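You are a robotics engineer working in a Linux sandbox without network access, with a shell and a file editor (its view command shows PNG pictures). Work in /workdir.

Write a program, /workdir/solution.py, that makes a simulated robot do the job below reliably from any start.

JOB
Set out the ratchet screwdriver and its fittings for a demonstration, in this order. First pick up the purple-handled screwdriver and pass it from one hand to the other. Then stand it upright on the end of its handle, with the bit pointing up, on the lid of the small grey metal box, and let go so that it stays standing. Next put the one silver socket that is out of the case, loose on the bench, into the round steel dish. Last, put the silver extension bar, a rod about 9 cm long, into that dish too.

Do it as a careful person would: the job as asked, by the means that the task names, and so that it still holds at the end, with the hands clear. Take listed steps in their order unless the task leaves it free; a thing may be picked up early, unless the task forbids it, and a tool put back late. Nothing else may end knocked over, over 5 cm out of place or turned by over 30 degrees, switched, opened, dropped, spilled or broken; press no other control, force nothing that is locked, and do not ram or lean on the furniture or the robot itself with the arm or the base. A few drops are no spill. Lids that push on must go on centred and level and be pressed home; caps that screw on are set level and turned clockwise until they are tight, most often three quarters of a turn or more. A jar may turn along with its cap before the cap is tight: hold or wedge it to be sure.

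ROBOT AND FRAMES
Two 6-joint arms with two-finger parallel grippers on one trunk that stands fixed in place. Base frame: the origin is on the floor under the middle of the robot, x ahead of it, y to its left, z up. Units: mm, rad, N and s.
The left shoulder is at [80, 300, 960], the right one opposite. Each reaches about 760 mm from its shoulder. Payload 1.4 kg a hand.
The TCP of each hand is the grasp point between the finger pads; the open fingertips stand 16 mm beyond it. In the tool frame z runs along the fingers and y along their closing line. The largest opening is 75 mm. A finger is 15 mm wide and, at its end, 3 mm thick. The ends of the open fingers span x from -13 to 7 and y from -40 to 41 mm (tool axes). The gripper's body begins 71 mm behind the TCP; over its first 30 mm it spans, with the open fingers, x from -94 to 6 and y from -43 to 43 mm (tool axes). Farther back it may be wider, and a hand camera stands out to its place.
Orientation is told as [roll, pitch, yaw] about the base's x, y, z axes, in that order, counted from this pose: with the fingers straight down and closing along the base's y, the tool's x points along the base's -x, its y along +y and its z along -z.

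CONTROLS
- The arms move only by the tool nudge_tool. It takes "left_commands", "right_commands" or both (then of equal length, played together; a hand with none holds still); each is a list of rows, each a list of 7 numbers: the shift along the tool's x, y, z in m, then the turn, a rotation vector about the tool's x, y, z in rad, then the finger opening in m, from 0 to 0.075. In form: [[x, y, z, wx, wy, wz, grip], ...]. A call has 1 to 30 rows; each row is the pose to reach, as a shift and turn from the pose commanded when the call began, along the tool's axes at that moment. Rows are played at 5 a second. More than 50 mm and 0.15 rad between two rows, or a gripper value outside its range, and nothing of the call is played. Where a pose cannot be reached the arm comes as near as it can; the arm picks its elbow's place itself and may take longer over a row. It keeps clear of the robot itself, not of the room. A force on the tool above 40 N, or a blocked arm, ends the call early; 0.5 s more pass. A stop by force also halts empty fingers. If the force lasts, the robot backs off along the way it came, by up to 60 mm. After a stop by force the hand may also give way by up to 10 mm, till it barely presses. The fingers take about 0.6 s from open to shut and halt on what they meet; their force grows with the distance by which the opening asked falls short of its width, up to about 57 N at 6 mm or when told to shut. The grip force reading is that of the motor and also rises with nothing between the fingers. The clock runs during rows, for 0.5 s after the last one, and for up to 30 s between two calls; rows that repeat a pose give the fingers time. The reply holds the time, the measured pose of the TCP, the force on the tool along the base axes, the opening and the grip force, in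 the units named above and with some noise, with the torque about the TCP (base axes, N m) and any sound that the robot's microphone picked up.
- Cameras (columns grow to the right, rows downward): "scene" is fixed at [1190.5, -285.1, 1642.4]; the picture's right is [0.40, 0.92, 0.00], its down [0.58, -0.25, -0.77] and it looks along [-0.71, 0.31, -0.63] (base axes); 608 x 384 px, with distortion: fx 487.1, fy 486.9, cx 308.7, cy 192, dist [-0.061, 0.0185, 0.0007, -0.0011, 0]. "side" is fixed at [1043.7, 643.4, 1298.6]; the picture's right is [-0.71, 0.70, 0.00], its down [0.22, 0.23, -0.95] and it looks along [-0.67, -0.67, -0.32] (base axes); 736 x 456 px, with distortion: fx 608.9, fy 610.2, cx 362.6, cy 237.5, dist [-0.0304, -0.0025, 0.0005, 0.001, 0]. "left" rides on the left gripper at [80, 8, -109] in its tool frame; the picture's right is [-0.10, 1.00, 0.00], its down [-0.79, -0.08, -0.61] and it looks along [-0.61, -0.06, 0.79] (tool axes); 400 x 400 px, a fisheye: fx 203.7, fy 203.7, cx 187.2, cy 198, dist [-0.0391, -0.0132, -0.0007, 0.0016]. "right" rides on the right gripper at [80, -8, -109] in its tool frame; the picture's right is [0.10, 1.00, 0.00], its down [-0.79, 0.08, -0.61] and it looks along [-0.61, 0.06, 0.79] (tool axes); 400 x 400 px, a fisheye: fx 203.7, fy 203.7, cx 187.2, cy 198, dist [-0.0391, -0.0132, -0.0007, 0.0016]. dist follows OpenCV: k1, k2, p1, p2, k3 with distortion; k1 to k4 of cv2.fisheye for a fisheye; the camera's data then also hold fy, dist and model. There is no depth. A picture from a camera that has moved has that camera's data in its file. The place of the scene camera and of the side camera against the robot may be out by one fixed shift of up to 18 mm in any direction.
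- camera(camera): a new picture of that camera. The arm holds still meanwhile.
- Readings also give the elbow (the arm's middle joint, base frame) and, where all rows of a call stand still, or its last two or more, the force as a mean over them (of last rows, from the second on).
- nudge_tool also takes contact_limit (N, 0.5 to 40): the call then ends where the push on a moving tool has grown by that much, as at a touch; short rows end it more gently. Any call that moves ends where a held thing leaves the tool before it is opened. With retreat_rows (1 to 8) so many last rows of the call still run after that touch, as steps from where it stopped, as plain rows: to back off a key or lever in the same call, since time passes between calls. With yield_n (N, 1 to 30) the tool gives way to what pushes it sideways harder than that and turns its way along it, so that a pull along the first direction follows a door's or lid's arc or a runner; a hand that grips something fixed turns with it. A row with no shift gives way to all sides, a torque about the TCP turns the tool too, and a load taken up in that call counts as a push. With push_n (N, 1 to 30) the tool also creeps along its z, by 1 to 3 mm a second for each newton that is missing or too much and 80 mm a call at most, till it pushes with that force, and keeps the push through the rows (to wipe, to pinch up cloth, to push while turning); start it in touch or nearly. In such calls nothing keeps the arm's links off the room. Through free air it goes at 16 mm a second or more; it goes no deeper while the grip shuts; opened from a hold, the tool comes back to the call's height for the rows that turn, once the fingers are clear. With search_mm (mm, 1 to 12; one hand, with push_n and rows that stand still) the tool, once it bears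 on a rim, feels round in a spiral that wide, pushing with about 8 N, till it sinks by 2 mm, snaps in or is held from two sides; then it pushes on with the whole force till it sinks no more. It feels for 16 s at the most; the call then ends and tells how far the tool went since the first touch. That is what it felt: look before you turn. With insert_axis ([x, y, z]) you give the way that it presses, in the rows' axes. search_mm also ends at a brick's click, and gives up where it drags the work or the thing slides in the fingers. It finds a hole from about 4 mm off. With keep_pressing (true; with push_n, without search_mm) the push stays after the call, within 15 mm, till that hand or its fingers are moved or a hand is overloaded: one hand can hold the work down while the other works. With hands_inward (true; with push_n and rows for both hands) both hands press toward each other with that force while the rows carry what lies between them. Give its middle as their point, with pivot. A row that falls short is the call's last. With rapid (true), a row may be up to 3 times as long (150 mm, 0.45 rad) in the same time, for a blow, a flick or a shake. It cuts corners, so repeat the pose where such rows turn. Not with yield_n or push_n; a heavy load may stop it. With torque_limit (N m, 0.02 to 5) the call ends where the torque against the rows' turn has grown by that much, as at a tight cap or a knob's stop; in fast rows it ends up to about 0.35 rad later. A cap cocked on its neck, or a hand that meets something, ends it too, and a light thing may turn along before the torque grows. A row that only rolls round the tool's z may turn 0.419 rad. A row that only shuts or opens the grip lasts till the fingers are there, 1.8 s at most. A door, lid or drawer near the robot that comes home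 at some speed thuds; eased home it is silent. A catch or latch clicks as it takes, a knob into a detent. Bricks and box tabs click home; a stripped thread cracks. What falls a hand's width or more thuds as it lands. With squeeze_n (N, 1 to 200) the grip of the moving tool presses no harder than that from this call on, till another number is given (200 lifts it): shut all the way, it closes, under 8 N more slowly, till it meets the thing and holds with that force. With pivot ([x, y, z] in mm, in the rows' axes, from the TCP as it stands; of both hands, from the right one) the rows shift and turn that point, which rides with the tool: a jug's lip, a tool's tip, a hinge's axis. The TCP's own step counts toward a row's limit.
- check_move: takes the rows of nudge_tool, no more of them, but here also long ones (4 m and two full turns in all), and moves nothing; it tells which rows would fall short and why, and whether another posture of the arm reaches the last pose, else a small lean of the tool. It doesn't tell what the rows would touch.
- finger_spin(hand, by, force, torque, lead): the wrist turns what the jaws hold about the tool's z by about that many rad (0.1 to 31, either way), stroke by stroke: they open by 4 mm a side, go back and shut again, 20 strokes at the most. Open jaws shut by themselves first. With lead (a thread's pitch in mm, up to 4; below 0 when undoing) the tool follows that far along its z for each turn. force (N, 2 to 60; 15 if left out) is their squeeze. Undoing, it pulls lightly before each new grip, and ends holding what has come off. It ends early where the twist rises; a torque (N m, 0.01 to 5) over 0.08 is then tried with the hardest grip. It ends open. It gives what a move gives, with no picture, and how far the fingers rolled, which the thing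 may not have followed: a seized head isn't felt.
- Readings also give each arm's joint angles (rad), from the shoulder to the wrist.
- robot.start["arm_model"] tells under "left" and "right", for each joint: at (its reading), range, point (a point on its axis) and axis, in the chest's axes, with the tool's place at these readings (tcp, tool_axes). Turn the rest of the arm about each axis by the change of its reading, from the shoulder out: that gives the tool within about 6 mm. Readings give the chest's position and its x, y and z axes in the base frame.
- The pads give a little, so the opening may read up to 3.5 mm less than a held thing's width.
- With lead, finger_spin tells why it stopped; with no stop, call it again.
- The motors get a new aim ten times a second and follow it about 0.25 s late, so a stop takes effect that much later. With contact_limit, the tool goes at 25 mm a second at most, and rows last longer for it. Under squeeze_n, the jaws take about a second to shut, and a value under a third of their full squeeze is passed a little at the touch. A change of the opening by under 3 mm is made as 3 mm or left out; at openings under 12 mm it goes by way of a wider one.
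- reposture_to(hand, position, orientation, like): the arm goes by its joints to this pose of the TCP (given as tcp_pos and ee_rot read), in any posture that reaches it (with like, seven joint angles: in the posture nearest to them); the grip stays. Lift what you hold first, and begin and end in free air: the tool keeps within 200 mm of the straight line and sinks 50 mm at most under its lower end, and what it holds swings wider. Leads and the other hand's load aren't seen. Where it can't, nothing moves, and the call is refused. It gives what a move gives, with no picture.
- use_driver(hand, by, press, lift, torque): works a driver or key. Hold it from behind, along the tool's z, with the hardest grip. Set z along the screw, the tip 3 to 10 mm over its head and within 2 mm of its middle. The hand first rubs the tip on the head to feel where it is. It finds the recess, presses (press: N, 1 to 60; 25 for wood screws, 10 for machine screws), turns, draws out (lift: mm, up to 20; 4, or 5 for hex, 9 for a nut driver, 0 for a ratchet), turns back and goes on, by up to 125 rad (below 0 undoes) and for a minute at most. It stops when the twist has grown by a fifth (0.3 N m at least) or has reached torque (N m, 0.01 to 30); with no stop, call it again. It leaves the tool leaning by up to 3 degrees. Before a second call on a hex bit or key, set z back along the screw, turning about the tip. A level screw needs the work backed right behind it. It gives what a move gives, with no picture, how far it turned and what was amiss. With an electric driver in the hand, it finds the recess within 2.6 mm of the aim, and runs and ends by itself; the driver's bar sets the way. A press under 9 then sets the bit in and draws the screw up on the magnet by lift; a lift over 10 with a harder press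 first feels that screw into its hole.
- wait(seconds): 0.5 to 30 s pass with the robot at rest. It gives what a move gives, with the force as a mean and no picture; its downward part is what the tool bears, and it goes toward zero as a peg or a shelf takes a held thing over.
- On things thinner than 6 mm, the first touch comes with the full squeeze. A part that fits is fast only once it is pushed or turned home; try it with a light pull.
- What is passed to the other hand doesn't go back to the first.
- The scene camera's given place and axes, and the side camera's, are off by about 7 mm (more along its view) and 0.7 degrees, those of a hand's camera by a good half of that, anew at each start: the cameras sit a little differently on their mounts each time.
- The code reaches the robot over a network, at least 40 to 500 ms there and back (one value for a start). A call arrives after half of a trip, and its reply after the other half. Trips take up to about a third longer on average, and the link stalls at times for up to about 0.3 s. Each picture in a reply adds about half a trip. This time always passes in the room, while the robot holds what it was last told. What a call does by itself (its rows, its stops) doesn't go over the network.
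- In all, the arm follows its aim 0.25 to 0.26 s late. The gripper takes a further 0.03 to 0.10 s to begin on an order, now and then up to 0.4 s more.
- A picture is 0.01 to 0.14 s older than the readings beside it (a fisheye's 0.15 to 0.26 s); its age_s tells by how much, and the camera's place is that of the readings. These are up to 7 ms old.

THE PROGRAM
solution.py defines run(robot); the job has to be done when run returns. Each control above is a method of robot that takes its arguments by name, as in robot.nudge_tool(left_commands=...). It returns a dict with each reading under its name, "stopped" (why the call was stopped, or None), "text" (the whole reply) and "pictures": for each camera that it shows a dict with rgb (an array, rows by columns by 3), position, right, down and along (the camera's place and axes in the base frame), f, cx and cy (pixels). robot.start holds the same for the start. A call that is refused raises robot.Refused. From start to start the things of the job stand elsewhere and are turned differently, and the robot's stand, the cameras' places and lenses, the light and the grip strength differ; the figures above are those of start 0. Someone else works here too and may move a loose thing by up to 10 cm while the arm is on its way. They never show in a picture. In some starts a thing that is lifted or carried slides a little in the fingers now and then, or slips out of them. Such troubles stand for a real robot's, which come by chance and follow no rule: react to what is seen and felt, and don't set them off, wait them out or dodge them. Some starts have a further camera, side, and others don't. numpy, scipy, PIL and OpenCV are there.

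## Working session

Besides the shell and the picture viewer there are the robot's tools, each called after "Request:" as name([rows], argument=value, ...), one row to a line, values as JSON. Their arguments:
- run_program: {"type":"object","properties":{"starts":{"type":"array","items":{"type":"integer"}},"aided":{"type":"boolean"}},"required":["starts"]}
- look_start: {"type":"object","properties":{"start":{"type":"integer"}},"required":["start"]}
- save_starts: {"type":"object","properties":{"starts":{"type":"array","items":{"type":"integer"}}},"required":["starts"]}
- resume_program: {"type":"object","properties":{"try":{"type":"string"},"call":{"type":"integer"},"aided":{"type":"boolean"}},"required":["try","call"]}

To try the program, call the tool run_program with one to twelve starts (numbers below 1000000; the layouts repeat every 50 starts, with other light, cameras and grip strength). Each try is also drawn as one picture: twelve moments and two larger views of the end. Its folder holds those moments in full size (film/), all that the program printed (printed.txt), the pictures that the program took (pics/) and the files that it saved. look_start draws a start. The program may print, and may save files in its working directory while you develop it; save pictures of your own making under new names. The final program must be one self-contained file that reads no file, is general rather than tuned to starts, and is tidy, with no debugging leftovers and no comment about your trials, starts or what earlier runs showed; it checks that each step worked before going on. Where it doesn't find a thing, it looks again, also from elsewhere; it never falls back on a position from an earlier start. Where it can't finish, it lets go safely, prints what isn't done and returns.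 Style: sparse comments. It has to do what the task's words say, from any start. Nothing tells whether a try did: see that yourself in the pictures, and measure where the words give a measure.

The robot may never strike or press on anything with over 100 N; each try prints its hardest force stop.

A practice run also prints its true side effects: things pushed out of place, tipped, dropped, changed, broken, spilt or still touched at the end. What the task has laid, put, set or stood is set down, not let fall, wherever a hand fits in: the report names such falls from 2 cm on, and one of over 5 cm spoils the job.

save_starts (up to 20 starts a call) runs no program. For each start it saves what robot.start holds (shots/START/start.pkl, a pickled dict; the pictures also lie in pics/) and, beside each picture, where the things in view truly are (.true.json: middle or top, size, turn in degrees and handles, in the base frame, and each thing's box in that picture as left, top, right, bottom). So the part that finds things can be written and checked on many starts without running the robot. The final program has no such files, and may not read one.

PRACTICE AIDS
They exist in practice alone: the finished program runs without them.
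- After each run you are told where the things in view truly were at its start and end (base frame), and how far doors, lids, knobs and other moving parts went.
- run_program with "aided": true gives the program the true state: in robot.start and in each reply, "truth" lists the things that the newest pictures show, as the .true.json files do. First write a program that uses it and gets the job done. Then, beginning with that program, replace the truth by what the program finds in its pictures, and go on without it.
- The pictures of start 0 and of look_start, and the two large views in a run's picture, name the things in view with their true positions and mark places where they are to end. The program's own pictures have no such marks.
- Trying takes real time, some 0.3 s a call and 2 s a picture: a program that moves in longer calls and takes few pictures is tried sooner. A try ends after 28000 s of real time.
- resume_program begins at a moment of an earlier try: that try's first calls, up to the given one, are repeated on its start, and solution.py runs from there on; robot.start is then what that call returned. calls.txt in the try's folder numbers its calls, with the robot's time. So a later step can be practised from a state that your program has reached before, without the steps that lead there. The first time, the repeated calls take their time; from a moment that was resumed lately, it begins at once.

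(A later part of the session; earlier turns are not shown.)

```bash
cd /workdir && cat src/00_head.py src/10_arm.py src/20_shapes.py src/40_world.py
```

```text
"""Pass the screwdriver between the hands, stand it on the box, and put the socket and the bar in the dish."""
import copy

import cv2
import numpy as np
from scipy.spatial.distance import cdist
from scipy.spatial.transform import Rotation

X, Y, Z = np.eye(3)
inv = np.linalg.inv
BENCH, LID, DISH_FLOOR, DISH_RIM = 900.0, 943.0, 913.0, 942.0
HANDS = TAKER, GIVER = 'left', 'right'
OTHER, SIDE = dict(left='right', right='left'), dict(left=1, right=-1)


class Trouble(Exception):
    pass


# ---------------------------------------------------------------- geometry

def turn(vector):
    vector = np.asarray(vector, float)
    return Rotation.from_rotvec(vector.reshape(-1, 3)).as_matrix().reshape(vector.shape + (3,))


def about(axis, angle):
    return turn(np.asarray(angle, float)[..., None] * axis)


def pose(place, axes=np.eye(3)):
    place = np.asarray(place, float)
    T = np.zeros(np.broadcast_shapes(place.shape[:-1], axes.shape[:-2]) + (4, 4))
    T[..., :3, :3], T[..., :3, 3], T[..., 3, 3] = axes, place, 1
    return T


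def apply(T, points):
    return points @ np.swapaxes(T[..., :3, :3], -1, -2) + T[..., None, :3, 3]


def shifted(T, step):
    return pose(T[..., :3, 3] + step, T[..., :3, :3])


def twisted(T, twist):
    return pose(T[..., :3, 3] + twist[..., :3], turn(twist[..., 3:]) @ T[..., :3, :3])


def twist_to(A, B):
    return np.r_[B[:3, 3] - A[:3, 3], Rotation.from_matrix(B[:3, :3] @ A[:3, :3].T).as_rotvec()]


def unit(v):
    return v / np.maximum(np.linalg.norm(v, axis=-1, keepdims=True), 1e-9)


def skew(v):
    return np.cross(np.eye(3), v)


def aligning(a, b):
    axis = np.cross(a, b)
    return turn(unit(axis) * np.arctan2(np.linalg.norm(axis), a @ b))


def squared(axis, toward):
    """Axes with z along axis and x as near to toward as can be."""
    y = unit(np.cross(axis, toward))
    return np.stack([np.cross(y, axis), y, axis], -1)


def grid(*ranges):
    return [g.ravel().astype(float) for g in np.meshgrid(*ranges, indexing='ij')]


def lying(x, y, z, yaw, slope=0.0):
    """Pose of a round thing whose own z runs along the bench."""
    return pose(np.stack(np.broadcast_arrays(x, y, z), -1), about(Z, yaw) @ about(Y, np.pi / 2 - slope))


def doubt(shift, degrees):
    return np.diag(np.r_[shift * np.ones(3), np.radians(degrees) * np.ones(3)] ** 2)


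# ---------------------------------------------------------------- arms

BASES = dict(left=np.array([60, 300, 960.0]), right=np.array([60, -300, 960.0]))
UPPER, FORE, WRIST, STRAIGHT = 264.0, 252.3, 73.8, 0.24
TCP = np.array([44, 0, 166.5])
LOWEST = np.array([-2.0, -1.2, 0.53, -1.47, -1.47, -1.98])
HIGHEST = np.array([2.0, 1.9, 2.6, 1.47, 1.47, 1.98])
# The arm's weight bends its joints: a fixed part, and a part for each mm of lever of the hand's centre of mass.
DROOP, SOFTNESS = np.radians([0, 0.31, 0, 0, 0, 0]), np.radians([0, 0.9, 0.3, 1.6, 9.8, 11.5]) / 1000
HEFT = np.array([-30, 0, -110.0])
WIDE = 75.0


def links(hand, q):
    """Frames of the upper arm, the forearm, the wrist and the tool."""
    yaw, shoulder, elbow, pitch, swing, roll = np.moveaxis(q, -1, 0)
    base = about(Z, yaw)
    upper = pose(BASES[hand] + 20 * base[..., 0], base @ about(Y, shoulder))
    fore = upper @ pose(UPPER * Z, about(Y, elbow - STRAIGHT))
    wrist = fore @ pose(FORE * Z, about(Y, pitch + STRAIGHT))
    return upper, fore, wrist, wrist @ pose(WRIST * Z, about(X, swing) @ about(Z, roll)) @ pose(TCP)


def forward(hand, q):
    return links(hand, q)[3]


def inverse(hand, T):
    """Joint angles for a tool pose; beyond reach the elbow comes out past straight."""
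    x, y, z = np.moveaxis(T[..., :3, 3] - T[..., :3, :3] @ TCP - BASES[hand], -1, 0)
    yaw = np.arctan2(y, x)
    M = about(Z, -yaw) @ T[..., :3, :3]
    dip = np.arctan2(M[..., 0, 2], M[..., 2, 2]) % (2 * np.pi)
    out, up = np.hypot(x, y) - 20 - WRIST * np.sin(dip), z - WRIST * np.cos(dip)
    cos = (out ** 2 + up ** 2 - UPPER ** 2 - FORE ** 2) / (2 * UPPER * FORE)
    bend = np.arccos(np.clip(cos, -1, 1)) - np.maximum(cos - 1, 0)
    shoulder = np.arctan2(out, up) - np.arctan2(FORE * np.sin(bend), UPPER + FORE * np.cos(bend))
    return np.stack([yaw, shoulder, bend + STRAIGHT, dip - shoulder - bend - STRAIGHT,
                     -np.arcsin(np.clip(M[..., 1, 2], -1, 1)), np.arctan2(M[..., 1, 0], M[..., 1, 1])], -1)


def rates(hand, q, point=np.zeros(3)):
    """The twist of a point of the tool for a turn of each joint."""
    T = forward(hand, q + 1e-4 * np.eye(7, 6)) @ pose(point)
    return np.array([twist_to(T[6], nudged) for nudged in T[:6]]) / 1e-4


def bearing(hand, point):
    return np.arctan2(point[1] - BASES[hand][1], point[0] - BASES[hand][0])


def facing(place, yaw, pitch, roll=0.0):
    """Tool pose with the fingers raised by pitch from straight down, toward the bearing yaw."""
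    return pose(place, about(Z, yaw) @ about(Y, np.pi - np.asarray(pitch)) @ about(Z, roll))


def finger_balls(side, opening):
    z = np.array([14.5, 10, 5, -1, -8, -16, -25, -35, -46, -58])
    r = np.interp(-z, [-15, 11, 26, 58], [1.5, 3.5, 6.5, 12])
    back = np.interp(-z, [-16, -9, 24, 40, 58], [-7, -13, -35, -48, -92])
    return np.vstack([np.c_[x, side * (opening / 2 + r), z, r] for x in np.linspace(7 - r, back + r, 3)])


def arm_parts(opening):
    """The arm as convex groups of balls (x, y, z, radius), each with the link that carries it."""
    parts = [(3, finger_balls(-1, opening)), (3, finger_balls(1, opening)),
             (3, [(x, y, -76, 14) for x in (-8, -44, -82) for y in (-30, 0, 30)]),
             (3, [(-44, 0, z, 31) for z in (-105, -135, -165)] + [(-80, 0, -100, 16)]),
             (3, [(x, 0, -120, 8) for x in (0, 25, 55)] + [(87, y, -116, 16) for y in (-8, 8)]),
             (2, [(0, 0, 0, 40), (0, 0, 37, 40), (-60, 0, WRIST, 46)]),
             (1, [(-55 * (1 - t), 0, FORE * t, 38) for t in np.linspace(0.2, 0.9, 6)]),
             (0, [(0, 0, UPPER * t, 38) for t in np.linspace(0.1, 0.85, 5)] + [(0, 0, UPPER, 48)])]
    return [(link, np.array(balls, float)) for link, balls in parts]


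# ---------------------------------------------------------------- shapes

BOX = np.array([60, 40, (LID - BENCH) / 2])
# Round things as cylinders along their own z: from, to, radius.
SECTIONS = dict(driver=[(0, 8, 13), (8, 121.5, 17), (121.5, 220, 5)], socket=[(-12.5, 12.5, 9)],
                bar=[(-44.5, 0, 6), (0, 44.5, 4.6)], dish=[(0, DISH_RIM - BENCH, 76)])
HANDLE = [(9, 14.8), (15, 15.7), (25, 16.4), (38, 16.7), (55, 16.2), (70, 14.7), (85, 13.6), (95, 14.4), (103, 16.5)]
FINGER = np.array([(7.7, 22.9, -53.4), (7.4, 18.6, -40.4), (7.2, 12.9, -26.4), (6.9, 7, -11.4), (6.6, 4.9, 1.6),
                   (6.4, 2.7, 15), (6.3, 0.6, 16.5), (3.6, 0, 16.6), (-4.9, 0, 16.2), (-11.4, 0, 9.2),
                   (-19.7, 0, -0.9), (-26.1, 0, -11.1), (-34.2, 0, -24.2), (-44.7, 0, -39.4)])


def skin(name):
    """Points on a thing's surface, in convex groups."""
    if name == 'box':
        return [np.stack(grid((-1, 1), (-1, 1), (0, 2)), 1) * BOX]
    groups = []
    for low, high, radius in SECTIONS[name]:
        angle, height = grid(np.arange(8) * np.pi / 4, np.linspace(low, high, 2 + int((high - low) / 30)))
        groups.append(np.c_[radius * np.cos(angle), radius * np.sin(angle), height])
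    return groups


def distance(name, T, points):
    x, y, z = np.moveaxis((points - T[:3, 3]) @ T[:3, :3], -1, 0)

    def outside(*excess):
        return np.sqrt(sum(np.maximum(e, 0) ** 2 for e in excess)) + np.minimum(np.max(excess, 0), 0)

    if name == 'box':
        return outside(np.abs(x) - BOX[0], np.abs(y) - BOX[1], z - 2 * BOX[2])
    rho = np.hypot(x, y)
    if name == 'dish':
        floor, rim = DISH_FLOOR - BENCH, DISH_RIM - BENCH - 1
        up = np.clip(z, 0, rim)
        wall = np.hypot(rho - np.interp(up, [floor, rim], [66, 74]), z - up) - 2
        return np.minimum(wall, outside(rho - 66, z - floor))
    return np.min([outside(rho - r, np.maximum(low - z, z - high)) for low, high, r in SECTIONS[name]], 0)


# An outline is rows of: point, tangent, direction into the thing, colour expected there.
STRIPED, METAL, PURPLE, DARK, ANY = range(5)


def edge_rows(points, tangent, inward, colour):
    return np.hstack(np.broadcast_arrays(points, tangent, inward) + (np.full((len(points), 1), colour),))


def flanks(eye, profile, colour, step):
    """Both sides of the silhouette of a turned part, given as (height, radius) pairs."""
    heights, radii = np.array(profile, float).T
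    s = np.arange(heights[0], heights[-1] + 0.01, step)
    r = np.interp(s, heights, radii)
    slope = np.gradient(r, s)
    cos = (r + slope * (eye[2] - s)) / np.hypot(*eye[:2])
    s, r, slope, cos = (v[np.abs(cos) < 0.9] for v in (s, r, slope, cos))
    rows = []
    for side in (-1, 1):
        angle = np.arctan2(eye[1], eye[0]) + side * np.arccos(cos)
        out = np.c_[np.cos(angle), np.sin(angle), 0 * s]
        rows.append(edge_rows(out * r[:, None] + s[:, None] * Z, out * slope[:, None] + Z, -out, colour))
    return np.vstack(rows)


def ring(eye, height, radius, colour, count, arc=np.pi, far=False, inward=None):
    angle = np.arctan2(eye[1], eye[0]) + np.pi * far + arc * np.linspace(-1, 1, count, endpoint=arc < np.pi)
    out = np.c_[np.cos(angle), np.sin(angle), 0 * angle]
    return edge_rows(out * radius + height * Z, np.cross(Z, out), -out if inward is None else inward, colour)


def rod_end(eye, height, radius, count):
    side = np.sign(height)
    return ring(eye, height, radius, METAL, count, 1.1, side * (eye[2] - height) > 0, -side * Z)


def driver_outline(eye):
    rows = np.vstack([
        flanks(eye, HANDLE, STRIPED, 3), flanks(eye, [(111, 17), (119, 17)], ANY, 4),
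        flanks(eye, [(130, 3.7), (178, 3.7)], ANY, 4), flanks(eye, [(184, 5), (205, 5)], ANY, 3),
        ring(eye, 7.5, 14.5, PURPLE, 13, 1.0, inward=Z), ring(eye, 107.3, 16.8, PURPLE, 13, 1.0, inward=-Z)])
    for height, radius in (*HANDLE, (107, 16.5), (121, 17)):
        way = (height - rows[:, 2:3]) / (eye[2] - rows[:, 2:3])
        crossing = np.linalg.norm(rows[:, :2] + way * (eye[:2] - rows[:, :2]), axis=1)
        rows = rows[(way[:, 0] < 0.01) | (way[:, 0] > 1) | (crossing > radius - 0.3)]
    return rows


def socket_outline(eye):
    rows = [flanks(eye, [(-10, 8.8), (10, 8.8)], METAL, 2), rod_end(eye, -11.8, 8.8, 11), rod_end(eye, 11.8, 8.8, 11)]
    if abs(unit(eye)[2]) > 0.35:
        rows.append(ring(eye, 12.5 * np.sign(eye[2]), 6.9, ANY, 14))
    return np.vstack(rows)


def bar_outline(eye):
    return np.vstack([flanks(eye, [(-40, 5.6), (-4, 5.6)], METAL, 3), flanks(eye, [(3, 4.2), (39, 4.0)], METAL, 3),
                      rod_end(eye, -42.6, 5.6, 8), rod_end(eye, 42.6, 4.0, 8)])


def dish_outline(eye):
    return np.vstack([ring(eye, 41.8, 74.3, METAL, 64), ring(eye, 14.5, 62.3, ANY, 14, 0.9, True)])


def box_outline(eye):
    middle, rows = BOX[2] * Z, []
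    for along, u, v in ((0, 1, 2), (1, 0, 2), (2, 0, 1)):
        for su, sv in ((-1, -1), (-1, 1), (1, -1), (1, 1)):
            faces = sum(s * (eye - middle)[k] > BOX[k] for k, s in ((u, su), (v, sv)))
            if faces == 1 or (faces == 2 and along < 2):
                out = su * np.eye(3)[u] + sv * np.eye(3)[v]
                run = np.arange(7 - BOX[along], BOX[along] - 6, 5)[:, None] * np.eye(3)[along]
                corner = middle + out * (BOX - (0.6 if along == 2 else 0))
                rows.append(edge_rows(corner + run, np.eye(3)[along], -out, METAL if faces == 1 else ANY))
    return np.vstack(rows)


def fingers_outline(eye):
    rows = []
    for side in (-1, 1):
        corners = (FINGER + WIDE / 2 * Y) * [1, side, 1]
        for a, b in zip(corners, corners[1:]):
            points = a + np.array([[1], [3], [5]]) / 6 * (b - a)
            rows.append(edge_rows(points, unit(b - a), [0, side * 42, -15] - (a + b) / 2, DARK))
    return np.vstack(rows)


OUTLINES = dict(box=box_outline, dish=dish_outline, driver=driver_outline, bar=bar_outline, socket=socket_outline)


# ---------------------------------------------------------------- what is known

PLAY, DRIFT = np.radians([0.15, 0.15])
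ARM_DOUBTS = {'': np.diag(np.radians([0.4, 0.3, 0.3, 2.8, 1.5, 2.1]) ** 2), ' play': PLAY ** 2 * np.eye(6),
              ' base': doubt([2, 2, 1.5], 0.2), ' eye': doubt([2.5, 2.5, 4.8], 0.35)}
DOUBTS = {'scene eye': doubt([11, 11, 14], 0.6), 'side eye': doubt([11, 11, 14], 0.6),
          **{hand + part: spread for hand in HANDS for part, spread in ARM_DOUBTS.items()}}
# The joints' errors shift the tool little at the arm's home pose.
HOME = {hand: inverse(hand, facing([300, 300 * SIDE[hand], 885], 0, 0)) for hand in HANDS}
ZEROING = {hand: rates(hand, HOME[hand]) * np.repeat([-0.91, 0], 3) for hand in HANDS}
LEAN = np.array([-1.7, 0.5, 1.4, 0, -0.01, 0])
COMPASS = np.vstack([Z, about(Z, np.arange(72) * np.pi / 36) @ X])
SLOT = {name: slice(6 * i, 6 * i + 6) for i, name in enumerate([*DOUBTS, *OUTLINES])}
SLANT = dict(driver=2.5, socket=4, bar=3, dish=0.6, box=0.6, fingers=0.5)
MATCH = dict(driver=0.4, socket=0.42, bar=0.42, dish=0.5, box=0.48)


class World:
    """Kalman filter over the errors of the joints and cameras and the poses of the things."""

    def __init__(self):
        self.state = np.zeros(6 * len(SLOT))
        self.spread = np.zeros((len(self.state),) * 2)
        for name, block in DOUBTS.items():
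            self.spread[SLOT[name], SLOT[name]] = block
        self.joints, self.sag, self.opening = {}, {}, {}
        self.things, self.holder, self.merit, self.brinks = {}, {}, {}, {}
        self.blanks = {name: [] for name in OUTLINES}  # places where a thing seemed to be and was not
        self.loose = set()  # things that have been in a hand, and so may be anywhere

    def read(self, reply):
        for hand in HANDS:
            axes = Rotation.from_euler('xyz', reply[hand + '_ee_rot']).as_matrix() * [-1, 1, -1]
            q = inverse(hand, pose(reply[hand + '_tcp_pos'], axes))
            moved = np.abs(q - self.joints.get(hand, q))
            play, keep = SLOT[hand + ' play'], np.ones(len(self.state))
            keep[play] = np.exp(-moved / 0.05)
            self.state *= keep
            self.spread *= np.outer(keep, keep)
            self.spread[play, play] += np.diag(1 - keep[play] ** 2) * PLAY ** 2
            self.spread[SLOT[hand], SLOT[hand]] += np.diag(moved) * DRIFT ** 2
            self.joints[hand], self.opening[hand] = q, reply[hand + '_grip_width']
            self.sag[hand] = DROOP - SOFTNESS * rates(hand, q, HEFT)[:, 2]

    def errors(self, hand, state=None):
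        """How an arm's base is displaced, and how far its joints stand from their readings."""
        state = self.state if state is None else state
        fixed, base = state[..., SLOT[hand]], pose(BASES[hand])
        footing = twisted(base, LEAN + state[..., SLOT[hand + ' base']] + fixed @ ZEROING[hand]) @ inv(base)
        return footing, fixed + state[..., SLOT[hand + ' play']] + self.sag[hand]

    def frames(self, hand, q, state=None):
        footing, offset = self.errors(hand, state)
        return [footing @ T for T in links(hand, q + offset)]

    def solve(self, hand, tool):
        """The joint readings at which the tool truly has this pose."""
        footing, offset = self.errors(hand)
        return inverse(hand, inv(footing) @ tool) - offset

    def tool(self, hand, state=None):
        return self.frames(hand, self.joints[hand], state)[3]

    def balls(self, hand, q=None, opening=None):
        frames = self.frames(hand, self.joints[hand] if q is None else q)
        return [(apply(frames[link], balls[:, :3]), balls[:, 3])
                for link, balls in arm_parts(self.opening[hand] if opening is None else opening)]

    def camera(self, view, state):
        T, error = view.stated, state[..., SLOT[view.name + ' eye']]
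        if view.name in HANDS:
            T = self.tool(view.name, state) @ inv(forward(view.name, self.joints[view.name])) @ T
        return T @ pose(error[..., :3], turn(error[..., 3:]))

    def thing(self, name, state=None):
        T = twisted(self.things[name], (self.state if state is None else state)[..., SLOT[name]])
        return self.tool(self.holder[name], state) @ T if name in self.holder else T

    def held_by(self, hand):
        return next((name for name, holder in self.holder.items() if holder == hand), None)

    def in_hand(self, name):
        return twisted(self.things[name], self.state[SLOT[name]])

    def forget(self, name):
        for record in (self.things, self.holder, self.merit):
            record.pop(name, None)
        self.state[SLOT[name]] = self.spread[SLOT[name]] = self.spread[:, SLOT[name]] = 0

    def put(self, name, T, spread):
        self.forget(name)
        self.things[name], self.spread[SLOT[name], SLOT[name]] = T, spread

    def grip(self, name, hand):
        """The pads centre the thing's axis between them."""
        T = inv(self.tool(hand)) @ self.thing(name)
        along, flat = T[:3, 3] @ T[:3, 2], unit(T[:3, 2] * [1, 0, 1])
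        place = (T[:3, 3] - along * T[:3, 2]) * [1, 0, 1] + along * flat
        self.put(name, pose(place, aligning(T[:3, 2], flat) @ T[:3, :3]), doubt(0.5, 1.0))
        self.holder[name] = hand
        self.loose.add(name)
        self.loosen(name, 3, 4)

    def loosen(self, name, shift, degrees):
        """Allow for a slide between the pads."""
        lever = np.eye(6)
        lever[:3, 3:] = -skew(self.in_hand(name)[:3, 3])
        self.spread[SLOT[name], SLOT[name]] += lever @ doubt([shift, 0, shift], [0, degrees, 0]) @ lever.T

    def expect(self, view, name, where):
        """The pose at which something should appear, its change with the state, and its spread."""
        states = self.state + np.vstack([0 * self.state, 1e-4 * np.eye(len(self.state))])
        cameras = self.camera(view, states)
        view.camera = cameras[0]
        T = cameras[0] @ inv(cameras) @ where(states)
        turns = Rotation.from_matrix(T[1:, :3, :3] @ T[0, :3, :3].T).as_rotvec()
        change = np.c_[T[1:, :3, 3] - T[0, :3, 3], turns].T / 1e-4
        return T[0], change, change @ self.spread @ change.T + fit_noise(view, name, T[0])

    def measure(self, view, name, where, start=None, limit=12):
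        prior, change, spread = self.expect(view, name, where)
        T, information, match = view.fit(OUTLINES.get(name, fingers_outline), prior, spread,
                                         prior if start is None else start, limit)
        gain = self.spread @ change.T @ inv(spread)
        self.state += gain @ twist_to(prior, T)
        self.spread -= gain @ (spread - inv(inv(spread) + information)) @ gain.T
        return match

    def calibrate(self, view):
        trial = copy.deepcopy(self)
        view.cover([])
        if trial.measure(view, 'fingers', lambda state: trial.tool(view.name, state)) > 0.5:
            vars(self).update(vars(trial))

    def screen(self, view, name=None, T=None):
        """Mask the arms and the other things: those that may hide the thing at T, or for a search all of them."""
        view.camera = self.camera(view, self.state)
        groups = [(centres, radii + (1.5 if hand == view.name else 18 if T is None else 4)) for hand in HANDS
                  for centres, radii in self.balls(hand)]
        things = [(apply(self.thing(other), points), np.full(len(points), 5.0))
                  for other in self.things if other != name for points in skin(other)]
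        if T is None:
            return view.cover(groups + things)
        own = apply(T, np.vstack(skin(name)))
        depth = np.linalg.norm(own - view.eye, axis=1).mean()
        sight = (np.vstack([own, view.eye]) @ COMPASS.T).min(0) + 4
        view.cover([group for group in groups if np.linalg.norm(group[0] - view.eye, axis=1).min() < depth]
                   + [group for group in things if ((group[0] @ COMPASS.T).max(0) > sight).all()])

    def propped(self, name, T):
        """Whether a thing that has fallen here may have come to rest on the box."""
        return (name in self.loose and 'box' in self.things and T[2, 3] < LID
                and distance('box', self.thing('box'), apply(T, np.vstack(skin(name)))).min() < 15)

    def attempt(self, view, name, start=None):
        """A copy of the world with the thing fitted, where it is expected or from another start."""
        trial = copy.deepcopy(self)

        def where(state):
            return trial.thing(name, state)

        if start is not None:
            if name in self.things:
                prior, _, spread = self.expect(view, name, where)
                start = pose(start[:3, 3], nearest_axes(name, start, prior))
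                away = twist_to(prior, start)
            if name not in self.things or away @ inv(spread + doubt(3, 3)) @ away > 16:
                rise, tilt = (25, 14) if self.propped(name, start) else (0.6, 0.4)
                trial.put(name, start, doubt([30, 30, rise], [tilt, tilt, 20]))
        self.screen(view, name, trial.thing(name) if start is None else start)
        return trial.measure(view, name, where, start, 24 if start is None else 9), trial

    def locate(self, view, name, search):
        """Refine the thing's pose from a picture, or find it anew on the bench; tell how well it matched."""
        match, best = self.attempt(view, name) if name in self.things else (0.0, None)
        if name in self.holder:
            slid = copy.deepcopy(self)
            slid.loosen(name, 9, 12)
            rival, trial = slid.attempt(view, name)
            if rival > max(match + 0.05, MATCH[name] + 0.08):
                match, best = rival, trial
        elif search:
            match, best = self.search(view, name, match) or (match, best)
        if match <= MATCH[name]:
            return 0.0
        vars(self).update(vars(best))
        return match

    def search(self, view, name, match):
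        """The best fit anywhere on the bench, if it beats what speaks for the thing's known place."""
        view.camera = self.camera(view, self.state)
        area, starts, found, leader = AREA, [], None, MATCH[name] + 0.2
        spot = self.thing(name)[:2, 3] if name in self.things else np.zeros(2)
        known = self.merit.get(name, 0) + 0.05
        if match > MATCH[name]:
            area, leader = np.clip(spot + [[-170], [170]], *AREA), match + 0.4
        elif name in self.things and view.trace(OUTLINES[name], self.thing(name))[4] < 0.7:
            leader = max(leader, known)
        elif name == 'socket' and name in self.things:
            starts = [(0.25, T) for T in resting(name, *spot, 0)]
        elif name == 'driver' and name in self.loose and 'box' in self.things:
            starts = [(0.25, pose(lid_point(self, place))) for place in SPOTS]
        self.screen(view, name)
        brink = max([view.brink(), *(x for camera, x in self.brinks.items() if camera != view.name)])
        for mark, start in view.scan(name, area, brink) + starts:
            rival, trial = self.attempt(view, name, start)
            merit = rival + 0.4 * mark - 0.08 * (name == 'socket' and start[2, 2] < 0.5)
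            merit -= 0.3 * (1 - view.trace(OUTLINES[name], start)[4])
            merit -= 0.2 * any(np.linalg.norm(start[:2, 3] - blank) < 30 for blank in self.blanks[name])
            if rival > MATCH[name] and merit > max(leader, known * (np.linalg.norm(start[:2, 3] - spot) > 170)):
                leader, found = merit, (rival, trial)
                trial.merit[name] = merit
        return found

    def register(self, view):
        """Guess afresh how a hand is turned: so that the things' colours fall inside their outlines in its picture."""
        hand, slot, rng = view.name, SLOT[view.name], np.random.default_rng(0)
        self.state[slot] = self.spread[slot] = self.spread[:, slot] = 0
        view.camera = self.camera(view, self.state)
        view.cover(self.balls(hand))
        prior = DOUBTS[hand]
        best, scatter = np.zeros((1, 6)), 2 * prior
        for count, width in ((5000, 4), (1500, 3), (800, 2), (800, 2)):
            states = np.tile(self.state, (count, 1))
            states[:, slot] = rng.multivariate_normal(best[0], scatter, count)
            moves = view.camera @ inv(self.camera(view, states))
            score = sum(view.contrast(name, self.thing(name), moves, width) for name in self.things)
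            score -= 0.006 * (states[:, slot] ** 2 / np.diag(prior)).sum(1)
            best = states[np.argsort(-score)[:25], slot]
            scatter = np.cov(best.T) + 0.1 * scatter
        axes = rates(hand, self.joints[hand])[:, 3:].T
        gain = prior @ axes.T @ inv(axes @ prior @ axes.T + np.radians(1) ** 2 * np.eye(3)) @ axes
        self.state[slot], self.spread[slot, slot] = gain @ best[0], prior - gain @ prior


def fit_noise(view, name, T):
    """What a fit may be out by, however sharp the edges: most of all in depth and in slant."""
    arm = T[:3, 2] * (65 if name == 'driver' else 0)
    sight = T[:3, 3] + arm - view.eye
    along = np.outer(unit(sight), unit(sight))
    noise, lever = doubt(0.4, 0.2), np.eye(6)
    noise[:3, :3] += sight @ sight * (0.012 ** 2 * along + (0.6 / view.lens['f']) ** 2 * (np.eye(3) - along))
    noise[3:, 3:] += np.radians(SLANT[name]) ** 2 * (np.eye(3) - along)
    lever[:3, 3:] = skew(arm)
    return lever @ noise @ lever.T


def nearest_axes(name, T, reference):
    """Of the axes that show the thing as T does, those nearest to the reference's."""
    if name == 'box':
        return T[:3, :3] @ about(Z, np.pi * (T[:3, 0] @ reference[:3, 0] < 0))
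    axis = T[:3, 2] * (-1 if name == 'socket' and T[:3, 2] @ reference[:3, 2] < 0 else 1)
    return aligning(reference[:3, 2], axis) @ reference[:3, :3]
```

```bash
cd /workdir && cat src/50_plan.py
```

```text
# ---------------------------------------------------------------- planning

SPOTS = [(0, 0), (-26, -10), (-26, 10), (26, -10), (26, 10)]
STRIDE = np.array([520, 480, 380, 230, 190, 110])
OPENING = dict(driver=WIDE, socket=40, bar=36)
LETTING_GO, RESTS = dict(socket=31, bar=24), dict(socket=12.5, bar=6)
PAD = dict(driver=np.zeros(3), socket=np.array([0, 0, 9.0]), bar=np.array([3, 0, 14.0]))
# A grasp is: place along the thing's axis, turn about the vertical, lean toward its far end, and which end that is.
# For each use: the usual grasp and the bounds.
GRASPS = {use: np.array(rows, float) for use, rows in dict(
    offer=[(39, 0, 0.5, 1), (37, -0.05, 0.4, 1), (41, 0.05, 0.8, 1)],
    stand=[(78, 0, -0.06, 1), (76, -0.05, -0.1, 1), (79, 0.05, 0.04, 1)],
    driver=[(76, 0, 0.35, 1), (28, -0.55, 0, -1), (80, 0.55, 0.86, 1)],
    socket=[(0, 0, 0.75, 1), (0, -0.7, 0, -1), (0, 0.7, 0.9, 1)],
    bar=[(29, 0, 0.8, 1), (0, -0.8, 0, -1), (37, 0.8, 0.92, 1)]).items()}


def spare(world, hand, q, opening, near=None, lift=0.0):
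    """Room in mm, for each set of joint angles: from the limits, the bench, each thing and the other arm.

    Less room is asked around the thing named near, and what is held counts as raised by lift."""
    groups, load = world.balls(hand, q, opening), world.held_by(hand)
    tool = world.frames(hand, q)[3]
    centres, radii = np.concatenate([c for c, _ in groups], 1), np.concatenate([r for _, r in groups])
    radii = radii + np.minimum(1.5 + 0.05 * np.linalg.norm(centres - tool[:, None, :3, 3], axis=-1), 13)
    if load:
        points = apply(tool @ world.in_hand(load), np.vstack(skin(load))) + lift * Z
        centres, radii = np.concatenate([points, centres], 1), np.c_[np.full(points.shape[:2], 3.0), radii]
    tips = np.linalg.norm(centres - tool[:, None, :3, 3], axis=-1) < 20 + opening / 2
    above = (centres[..., 2] - BENCH - radii + 6 * tips)[:, :-len(groups[-1][1])]
    room = [150 * np.minimum(q - LOWEST, HIGHEST - q).min(1), above.min(1)]
    for name in world.things:
        if name != load:
            T = world.thing(name)
            extra = 12 * (name == 'driver' and name != near and T[2, 2] > 0.7) - (name == near)
            room.append((distance(name, T, centres) - radii).min(1) - extra)
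    other = OTHER[hand]
    if other in world.joints:
        balls, sizes = map(np.concatenate, zip(*world.balls(other)))
        gaps = cdist(centres.reshape(-1, 3), balls)
        gaps -= sizes
        room.append((gaps.min(1).reshape(radii.shape) - radii).min(1))
    return np.stack(room, 1)


def strain(world, hand, poses, opening, near=None, lift=0.0, comfort=6.0):
    """Cost of passing through these tool poses: under 100 if all can be reached with room to spare."""
    q = [world.solve(hand, T) for T in poses]
    excess = np.max([np.maximum(LOWEST - angles, angles - HIGHEST).max(1) for angles in q], 0)
    cost, within = 1000 + 3000 * excess, excess < 0
    if within.any():
        room = np.min([spare(world, hand, angles[within], opening, near, lift) for angles in q], 0)
        cost[within] = 8 * (np.clip(1 - room / comfort, 0, 1) ** 2).sum(1)
        cost[within] += (room.min(1) < 0) * (100 + 10 * np.minimum(-room.min(1), 80))
    return cost


def cheapest(cost, low, high, count=1200):
    """Random search that narrows in on the cheapest choice within the bounds."""
    rng = np.random.default_rng(0)
    low, high = np.array(low, float), np.array(high, float)
    tries = rng.uniform(low, high, (count, len(low)))
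    values = cost(tries)
    for _ in range(9):
        order = np.argsort(values)[:24]
        a, b, c = (tries[order[rng.integers(24, size=count // 8)]] for _ in range(3))
        fresh = np.clip(a + 0.6 * (b - c) + rng.normal(0, 0.015, a.shape) * (high - low), low, high)
        tries, values = np.vstack([tries[order], fresh]), np.r_[values[order], cost(fresh)]
    return tries[values.argmin()], values.min()


def route(world, hand, goal, opening, near=None):
    """Joint waypoints to the goal that keep well clear of everything."""
    start, rng = world.joints[hand], np.random.default_rng(0)
    ends = spare(world, hand, np.array([start, goal]), opening, near)
    wanted = np.r_[0, 45, np.full(ends.shape[1] - 2, 20)]

    def length(a, b):
        return np.linalg.norm((a - b) * STRIDE, axis=-1)

    def clear(a, b, slack, extra=0):
        q = np.linspace(a, b, 3 + int(length(a, b) / 14))
        asked = np.minimum(*(room + 0.12 * length(q, end)[:, None] for room, end in zip(ends, (start, goal))))
        return (spare(world, hand, q, opening, near) > np.minimum(asked - 2, wanted + extra) - slack).all()

    def effort(way):
        return length(way[..., 1:, :], way[..., :-1, :]).sum(-1) + forward(hand, way)[..., 1:3, 2, 3].sum(-1)

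    def tightened(way, slack):
        """A shorter and lower way, as far as one is found with more room still."""
        for i in np.tile([1, 2], 70):
            tries = np.tile(way, (12, 1, 1))
            tries[:, i] += rng.uniform(0, 0.3) * ((way[i - 1] + way[i + 1]) / 2 - way[i])
            tries[:, i] += rng.normal(0, rng.uniform(0.02, 0.2), (12, 6))
            better = next(iter(tries[effort(tries) < effort(way)]), None)
            if better is not None and all(clear(better[i], better[i + k], slack, 10) for k in (-1, 1)):
                way = better
        return way[1:]

    for slack in (0, 8):
        if clear(start, goal, slack):
            return [goal]
        ways = [[end] + [via for via in end + rng.normal(size=(90, 6)) * rng.uniform(0.05, 0.45, (90, 1))
                         if clear(end, via, slack)] for end in (start, goal)]
        tries = np.array([(start, a, b, goal) for a in ways[0] for b in ways[1]])
        tries = tries[np.argsort(effort(tries))]
        for way in (*tries[:40], *tries[40::max(len(tries) // 250, 1)]):
            if clear(way[1], way[2], slack):
                return tightened(way, slack)
    raise Trouble(f'the {hand} arm has no clear way')


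def radial(axis, toward, around, lean):
    """Tool axes for gripping across an axis, coming in along toward, turned round the axis by around."""
    return squared(axis, toward) @ about(Z, around) @ about(Y, np.pi / 2 - lean)


def grasp(name, T, choice):
    along, swerve, lean, sign = np.moveaxis(choice, -1, 0)
    if np.abs(T[..., 2, 2]).max() > 0.7:
        axis, point = X, T[..., :3, 3] + 5 * Z
    else:
        axis = T[..., :3, 2] * np.where(sign > 0, 1, -1)[..., None]
        point = T[..., :3, 3] + along[..., None] * (T[..., :3, 2] if name == 'driver' else -axis)
    axes = about(Z, swerve) @ radial(axis, -Z, 0, lean)
    tool = pose(point - axes @ PAD[name], axes)
    tips = np.stack(grid((-6, 7), (-1, 1), [16.3]), 1) * [1, OPENING[name] / 2 + 3, 1]
    floor = np.where(point[..., 2] > LID + 3, LID + 3, BENCH + 1.3)
    return shifted(tool, np.maximum(floor - apply(tool, tips)[..., 2].min(-1), 0)[..., None] * Z)


def backed(T, height):
    """The tool drawn up and a little back from a pose."""
    return shifted(T, height * (Z - 0.4 * T[..., :3, 2] * [1, 1, 0]))


def plan_grasp(world, hand, name, use=None):
    T, (usual, low, high) = world.thing(name), GRASPS.get(use, GRASPS[name])
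    weights = [0.25, 40, 14, 0]
    if abs(T[2, 2]) > 0.7:
        low, high, weights = [0, -np.pi, 0, 1], [0, np.pi, 0.95, 1], [0, 0, 14, 0]

    def cost(choice):
        tool = grasp(name, T, choice)
        habit = np.abs(choice - usual) @ weights + 1.5 * inverse(hand, tool)[:, 4] ** 2
        return habit + strain(world, hand, [backed(tool, h) for h in (0, 25, 60)], OPENING[name], name)

    return cheapest(cost, low, high)


def holding(world, hand, name, tool):
    """The world as it will be once the thing is taken from this tool pose."""
    after = copy.deepcopy(world)
    after.put(name, inv(tool) @ world.thing(name), doubt(1, 1))
    after.holder[name] = hand
    return after


def over_dish(world, name, choice):
    """Tool pose for letting go, and the held thing's surface there."""
    yaw, pitch, roll, dx, dy, height = np.moveaxis(choice, -1, 0)
    tool = facing(np.zeros(3), yaw, pitch, roll)
    points = apply(tool @ world.in_hand(name), np.vstack(skin(name)))
    middle, dish = points.mean(-2), world.thing('dish')[:3, 3]
    step = np.stack([dish[0] + dx - middle[..., 0], dish[1] + dy - middle[..., 1],
                     DISH_FLOOR + height - points[..., 2].min(-1)], -1)
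    return shifted(tool, step), points + step[..., None, :]


def plan_release(world, hand, name):
    """Where in the dish the thing can be let go lowest; the cost is mostly its fall in mm."""
    dish, held = world.thing('dish')[:2, 3], world.in_hand(name)
    heading = bearing(hand, dish)

    def cost(choice):
        tool, points = over_dish(world, name, choice)
        T = tool @ held
        fall = np.maximum(T[:, 2, 3] - DISH_FLOOR - RESTS[name], choice[:, 5])
        habit = fall + 3 * choice[:, 2] ** 2 + 1.5 * np.abs(inverse(hand, tool)[:, 5] - world.joints[hand][5])
        habit += 12 * np.maximum(np.linalg.norm(points[..., :2] - dish, axis=-1).max(1) - 64, 0)
        if name == 'socket':
            habit += 0.15 * np.maximum(38 - np.abs((T[:, :2, 3] - dish) @ [-np.sin(heading), np.cos(heading)]), 0)
        else:
            line = T[:, None, :2, 3] + unit(T[:, None, :2, 2]) * np.linspace(-45, 45, 13)[:, None]
            habit += 2 * np.maximum(np.linalg.norm(line - dish, axis=-1).max(1) + 0.25 * fall - 61, 0)
            if 'socket' in world.things:
                habit += 0.6 * np.maximum(28 - np.linalg.norm(line - world.thing('socket')[:2, 3], axis=-1).min(1), 0)
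        return habit + 0.6 * strain(world, hand, [backed(tool, h) for h in (0, 20, 45)], LETTING_GO[name], 'dish', 8, 4)

    return cheapest(cost, [heading - 1.2, 0.2, -1.2, -55, -55, 0], [heading + 1.2, 1.4, 1.2, 55, 55, 36], 4000)


def plan_stow(world, name):
    """The hand that should take the thing, and whether it should put it in the dish itself."""
    taking, placing = {}, {}
    for hand in HANDS:
        apart = alone(world, hand)
        choice, taking[hand] = plan_grasp(apart, hand, name)
        tool = grasp(name, world.thing(name), choice if taking[hand] < 100 else GRASPS[name][0])
        placing[hand] = plan_release(holding(apart, hand, name, tool), hand, name)[1]
    return min(((taking[first] + placing[last] + 12 * (first != last), first, first == last)
                for first in HANDS for last in HANDS if taking[first] < 100), default=(1000, None, False))


def alone(world, hand):
    """The world without the other arm, which can make way."""
    apart = copy.deepcopy(world)
    del apart.joints[OTHER[hand]]
    return apart


def on_bench(world, name, choice):
    """Tool pose that lays the held thing at a spot, turned as wanted, and the thing's pose there."""
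    x, y, yaw = np.moveaxis(choice, -1, 0)
    held, hand = world.in_hand(name), world.holder[name]
    down = -world.tool(hand)[2, :3]
    if abs(held[:3, 2] @ down) > 0.7 and name == 'socket':
        own = pose(held[:3, 3], squared(-np.sign(held[:3, 2] @ down) * held[:3, 2], Z))
        rest = pose(np.stack([x, y, 0 * x + BENCH + 12.5], -1), about(Z, yaw))
    else:
        own = pose(held[:3, 3], squared(held[:3, 2], Z))
        height, slope = dict(driver=(15, 0.03), bar=(5.8, -0.03), socket=(9, 0))[name]
        rest = lying(x, y, BENCH + height, yaw, slope)
    return shifted(rest @ inv(own), 0.7 * Z), rest


def crowding(world, points, wanted):
    return sum(np.maximum(wanted - distance(name, world.thing(name), points).min(1), 0) for name in world.things)


def plan_relay(world, hand, name, taker, use):
    """A free spot on the bench where the taker gets a good hold of the thing, or as near to one as can be."""
    later = alone(world, taker)
    later.forget(name)

    def cost(choice):
        tool, rest = on_bench(world, name, choice)
        usual = GRASPS.get(use, GRASPS[name])[0] + choice[:, 2:] * [0, rest[0, 2, 2] > 0.7, 0, 0]
        hold, points = grasp(name, rest, usual), apply(rest, np.vstack(skin(name)))
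        edge = np.maximum(420 - points[..., 0].min(1), 0) + np.maximum(points[..., 0].max(1) - 690, 0)
        way = np.linalg.norm(tool[:, :3, 3] - world.tool(hand)[:3, 3], axis=1)
        laying = strain(world, hand, [tool, backed(tool, 60)], OPENING[name], None, 12, 12)
        taking = strain(later, taker, [hold, backed(hold, 60)], OPENING[name], None, 0, 12)
        return crowding(later, points, 45) + edge + 0.01 * way + laying + np.minimum(taking, 45 + 0.008 * taking)

    return cheapest(cost, [400, -420, -np.pi], [640, 420, np.pi], 3200)


def plumb(world, foot, yaw):
    """Tool pose that holds the screwdriver upright with its butt at foot."""
    held = world.in_hand('driver')
    return pose(foot, about(Z, yaw)) @ inv(pose(held[:3, 3], squared(held[:3, 2], Z)))


def lid_point(world, spot):
    return apply(world.thing('box'), np.r_[spot, LID - BENCH][None])[0]


def plan_spots(world):
    """Places on the lid, best first: its middle, unless the screwdriver would hinder the rest of the job there."""
    def hindrance(spot=None):
        after = copy.deepcopy(world)
        after.forget('driver')
        if spot:
            after.put('driver', pose(lid_point(world, spot)), doubt(1, 1))
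        return sum(plan_stow(after, name)[0] for name in ('socket', 'bar') if name in world.things)

    middle = hindrance(SPOTS[0])
    if middle < hindrance() + 12:
        return SPOTS
    return sorted(SPOTS, key=lambda spot: hindrance(spot) + 10 if any(spot) else middle)


def withdrawn(tool):
    return shifted(tool @ pose(-50 * Z), 35 * Z)


def plan_stand(world, spots):
    """The first of the spots that the taker can reach with the screwdriver upright, and its bearing there."""
    for spot in spots:
        def cost(choice):
            tool = plumb(world, lid_point(world, spot), choice[:, 0])
            poses = [tool, shifted(tool, 40 * Z), withdrawn(tool)]
            return strain(world, TAKER, poses, WIDE, 'box', 12, 15) + 4 * (choice[:, 0] + 0.5) ** 2

        (yaw,), value = cheapest(cost, [-2], [2], 200)
        if value < 100:
            break
    return (spot, yaw), value


def second_hold(world, tool, choice):
    """The taker's tool pose on the handle, across from the giver's."""
    along, around, lean = np.moveaxis(choice, -1, 0)
    T = tool @ world.in_hand('driver')
    axes = radial(T[..., :3, 2], -tool[..., :3, 2], around, lean)
    return pose(T[..., :3, 3] + along[..., None] * T[..., :3, 2], axes)


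def plan_offer(world):
    """The giver's tool pose that offers the screwdriver level and low over free bench."""
    held, apart, later = world.in_hand('driver'), alone(world, GIVER), alone(world, TAKER)
    own = pose(held[:3, 3], squared(held[:3, 2], Z))
    later.forget('driver')

    def offer(choice):
        x, y, z, yaw, slope, swing = np.moveaxis(choice, -1, 0)[:6]
        return lying(x, y, z, yaw, slope) @ pose(np.zeros(3), about(Z, swing)) @ inv(own)

    def cost(choice):
        tool = offer(choice)
        hold = second_hold(world, tool, GRASPS['stand'][0, :3] + choice[:, 6:] * [0, 1, 0])
        shadow = apply(tool @ held, np.arange(0, 221, 20)[:, None] * Z) * [1, 1, 0] + (BENCH + 10) * Z
        habit = np.abs(choice - [440, 0, 965, 0, 0.1, 1.0, 1.1]) @ [0.05, 0.02, 0.15, 5, 10, 8, 8]
        return (habit + 0.12 * crowding(later, shadow, 55)
                + strain(apart, GIVER, [tool, tool @ pose(-80 * Z)], WIDE, None, 0, 25)
                + strain(later, TAKER, [hold, hold @ pose(-80 * Z)], WIDE, None, 0, 25))

    choice, value = cheapest(cost, [390, -200, 955, -0.5, 0, 0.6, 0.6], [500, 150, 1040, 0.5, 0.7, 1.3, 1.3], 2400)
    return offer(choice), value


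def plan_take(world):
    usual, low, high = GRASPS['stand'][:, :3]

    def cost(choice):
        hold = second_hold(world, world.tool(GIVER), choice)
        habit = np.abs(choice - usual - [0, 1.1, 0]) @ [0.6, 5, 50]
        return habit + sum(strain(world, TAKER, [hold @ pose(-back * Z)], opening, 'driver', 0, 12)
                           for back, opening in ((80, WIDE), (0, WIDE), (0, 42))) / 2

    return cheapest(cost, low + [0, 0.3, 0], high + [3, 1.4, 0], 400)


def plan_view(world, hand, target, heading, span, slope):
    """A tool pose whose camera sees the target on about that heading and slope, from about that far."""
    def tool(choice):
        yaw, pitch, dip, far = np.moveaxis(choice, -1, 0)
        sight = about(Z, yaw) @ about(Y, dip) @ X
        return facing(target - far[..., None] * sight, yaw, pitch) @ pose([-80, 0, 109])

    def cost(choice):
        rise = np.pi / 2 - choice[:, 1] - choice[:, 2]
        habit = 30 * (choice[:, 0] - heading) ** 2 + 0.08 * np.abs(choice[:, 3] - span) + 60 * (rise - 0.3) ** 2
        return habit + 10 * (choice[:, 2] - slope) ** 2 + strain(world, hand, [tool(choice)], WIDE, None, 0, 35)

    low, high = [heading - 1, 0.2, slope - 0.3, span - 30], [heading + 1, 1.5, slope + 0.6, span + 160]
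    choice, value = cheapest(cost, low, high, 600)
    return tool(choice), value
```

View /tmp/show.png

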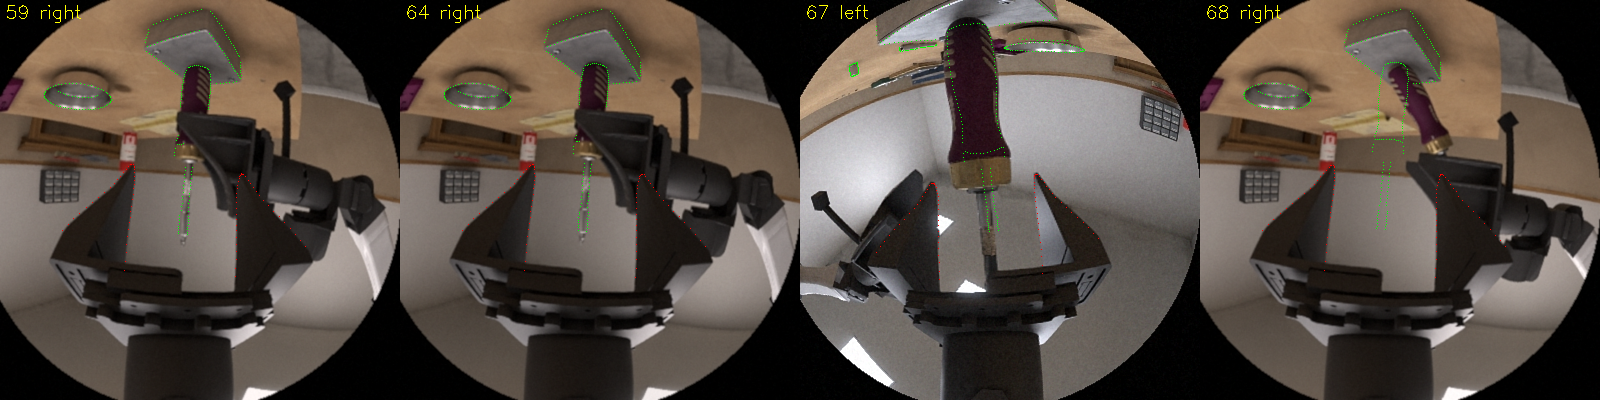

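```bash
cd /workdir && ls runs | tail -14; cat dev/tr.py; python dev/tr.py 026_start169 52 70 driver | cut -c1-260
```

```text
025_start129
025_start163
026_start124
026_start163
026_start165
026_start167
026_start168
026_start169
026_start170
026_start173
026_start174
026_start175
026_start176
026_start177
# usage: tr.py RUN from to [names]  compact trace between call indices
import sys,re,glob
run=sys.argv[1];a,b=int(sys.argv[2]),int(sys.argv[3]);keep=sys.argv[4].split(',') if len(sys.argv)>4 else None
i=0
for l in open(sorted(glob.glob(f'/workdir/runs/{run}*'))[0]+'/trace.txt'):
    l=l.rstrip();m=re.match(r'\s*(?:o |\[)(\d+)',l)
    if m: i=int(m.group(1))
    if not a<=i<=b or "['stops so far: " in l: continue
    l=re.sub(r' lag \[[^]]*\]','',l)
    if l.lstrip().startswith('o '):
        parts=re.sub(r' [\d.]+s$','',l).split(' | ')
        l=' | '.join([parts[0]]+[p for p in parts[1:] if (p.split()[0] in keep if keep else p.split()[1]!='0.00')])
    l=re.sub(r'(?<=\S) +',' ',l).replace('[ ','[').replace(' ]',']').replace('. ',' ').replace('.]',']')
    print(l[:230])
  o 54 right | driver 0.61 [0.8 1.8 1.3] tilt[0.8 0.1] true[0.7 0.7] z961.5
   slide left x1 to [481 200 1034] err [0.9 0.2 0.4] [-0.1 0.2 0.1] w 32.7 F [-1 -0 1]
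  * plan_view [428.48 119.18 1106.64] 0.0
   travel right x1 to [428 119 1107] err [4.8 0.3 -7.6] [-0.5 0.3 0.5] w 75.1 F [3 3 2]
  o 57 right | driver 0.47 [-0.6 0.9 1.3] tilt[0.3 0.1] true[0 0.4] z951.5
   slide left x1 to [481 200 1028] err [-0.1 0.4 1] [0.2 -0.2 0.2] w 32.7 F [1 1 0]
  [58 t114] watch_driver
   o 59 right | driver 0.48 [-1 0.7 1.5] tilt[0.1 -0.5] true[-0.4 -0] z946.5
   slide left x1 to [481 200 1027] err [-0.1 0.4 -0.4] [0.2 -0.1 -0.1] w 32.7 F [-0 -1 0]
   slide left x1 to [481 200 1023] err [0.5 0.2 3] [0.2 -0.7 -0.1] w 32.7 F [0 -0 2]
   slide left x2 to [483 200 1026] err [0.3 0.6 0] [-0.3 -0.1 0.3] w 32.7 F [1 0 -2]
  o 64 right | driver 0.44 [-0.6 1.6 1.2] tilt[-0.2 0.3] true[-0.7 0.7] z943.5
  [64 t120] release left driver
    clasp left 75 -> 75.1
   slide left x1 to [441 226 1065] err [3.3 -1.2 6.8] [-0.2 -1 -0.1] w 75.1 F [3 -1 0]
  o 67 left | driver 0.00 [0.2 0.8 -3] tilt[-0 0] true[-24.5 15.9] z946.0
  o 68 right | driver 0.00 [0.1 1.2 -3.1] tilt[-0 0] true[-24.6 16.4] z946.1
  o 69 scene | driver 0.66 [-3.7 2.7 1.3] tilt[-4.8 3.6] true[-24.6 16] z946.1
  o 70 side | driver 0.00 [-3.6 3 1.2] tilt[-4.8 3.6] true[-24.6 16.4] z946.1
[70 t124] stow socket
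 [70 t124] stowed socket
 [70 t124] dish_pictures
   TEXT None ['heard: thud, thud, thud, thud']
   travel left x1 to [330 330 1090] err [-3.2 -2.8 0.2] [-0.7 -0.1 -0] w 75.1 F [-2 -1 -3]
   TEXT None ['heard: thud, thud']
   travel right x1 to [330 -330 1090] err [1.9 0.1 4.3] [-0.3 -1.1 -0.3] w 75.1 F [2 0 1]
```

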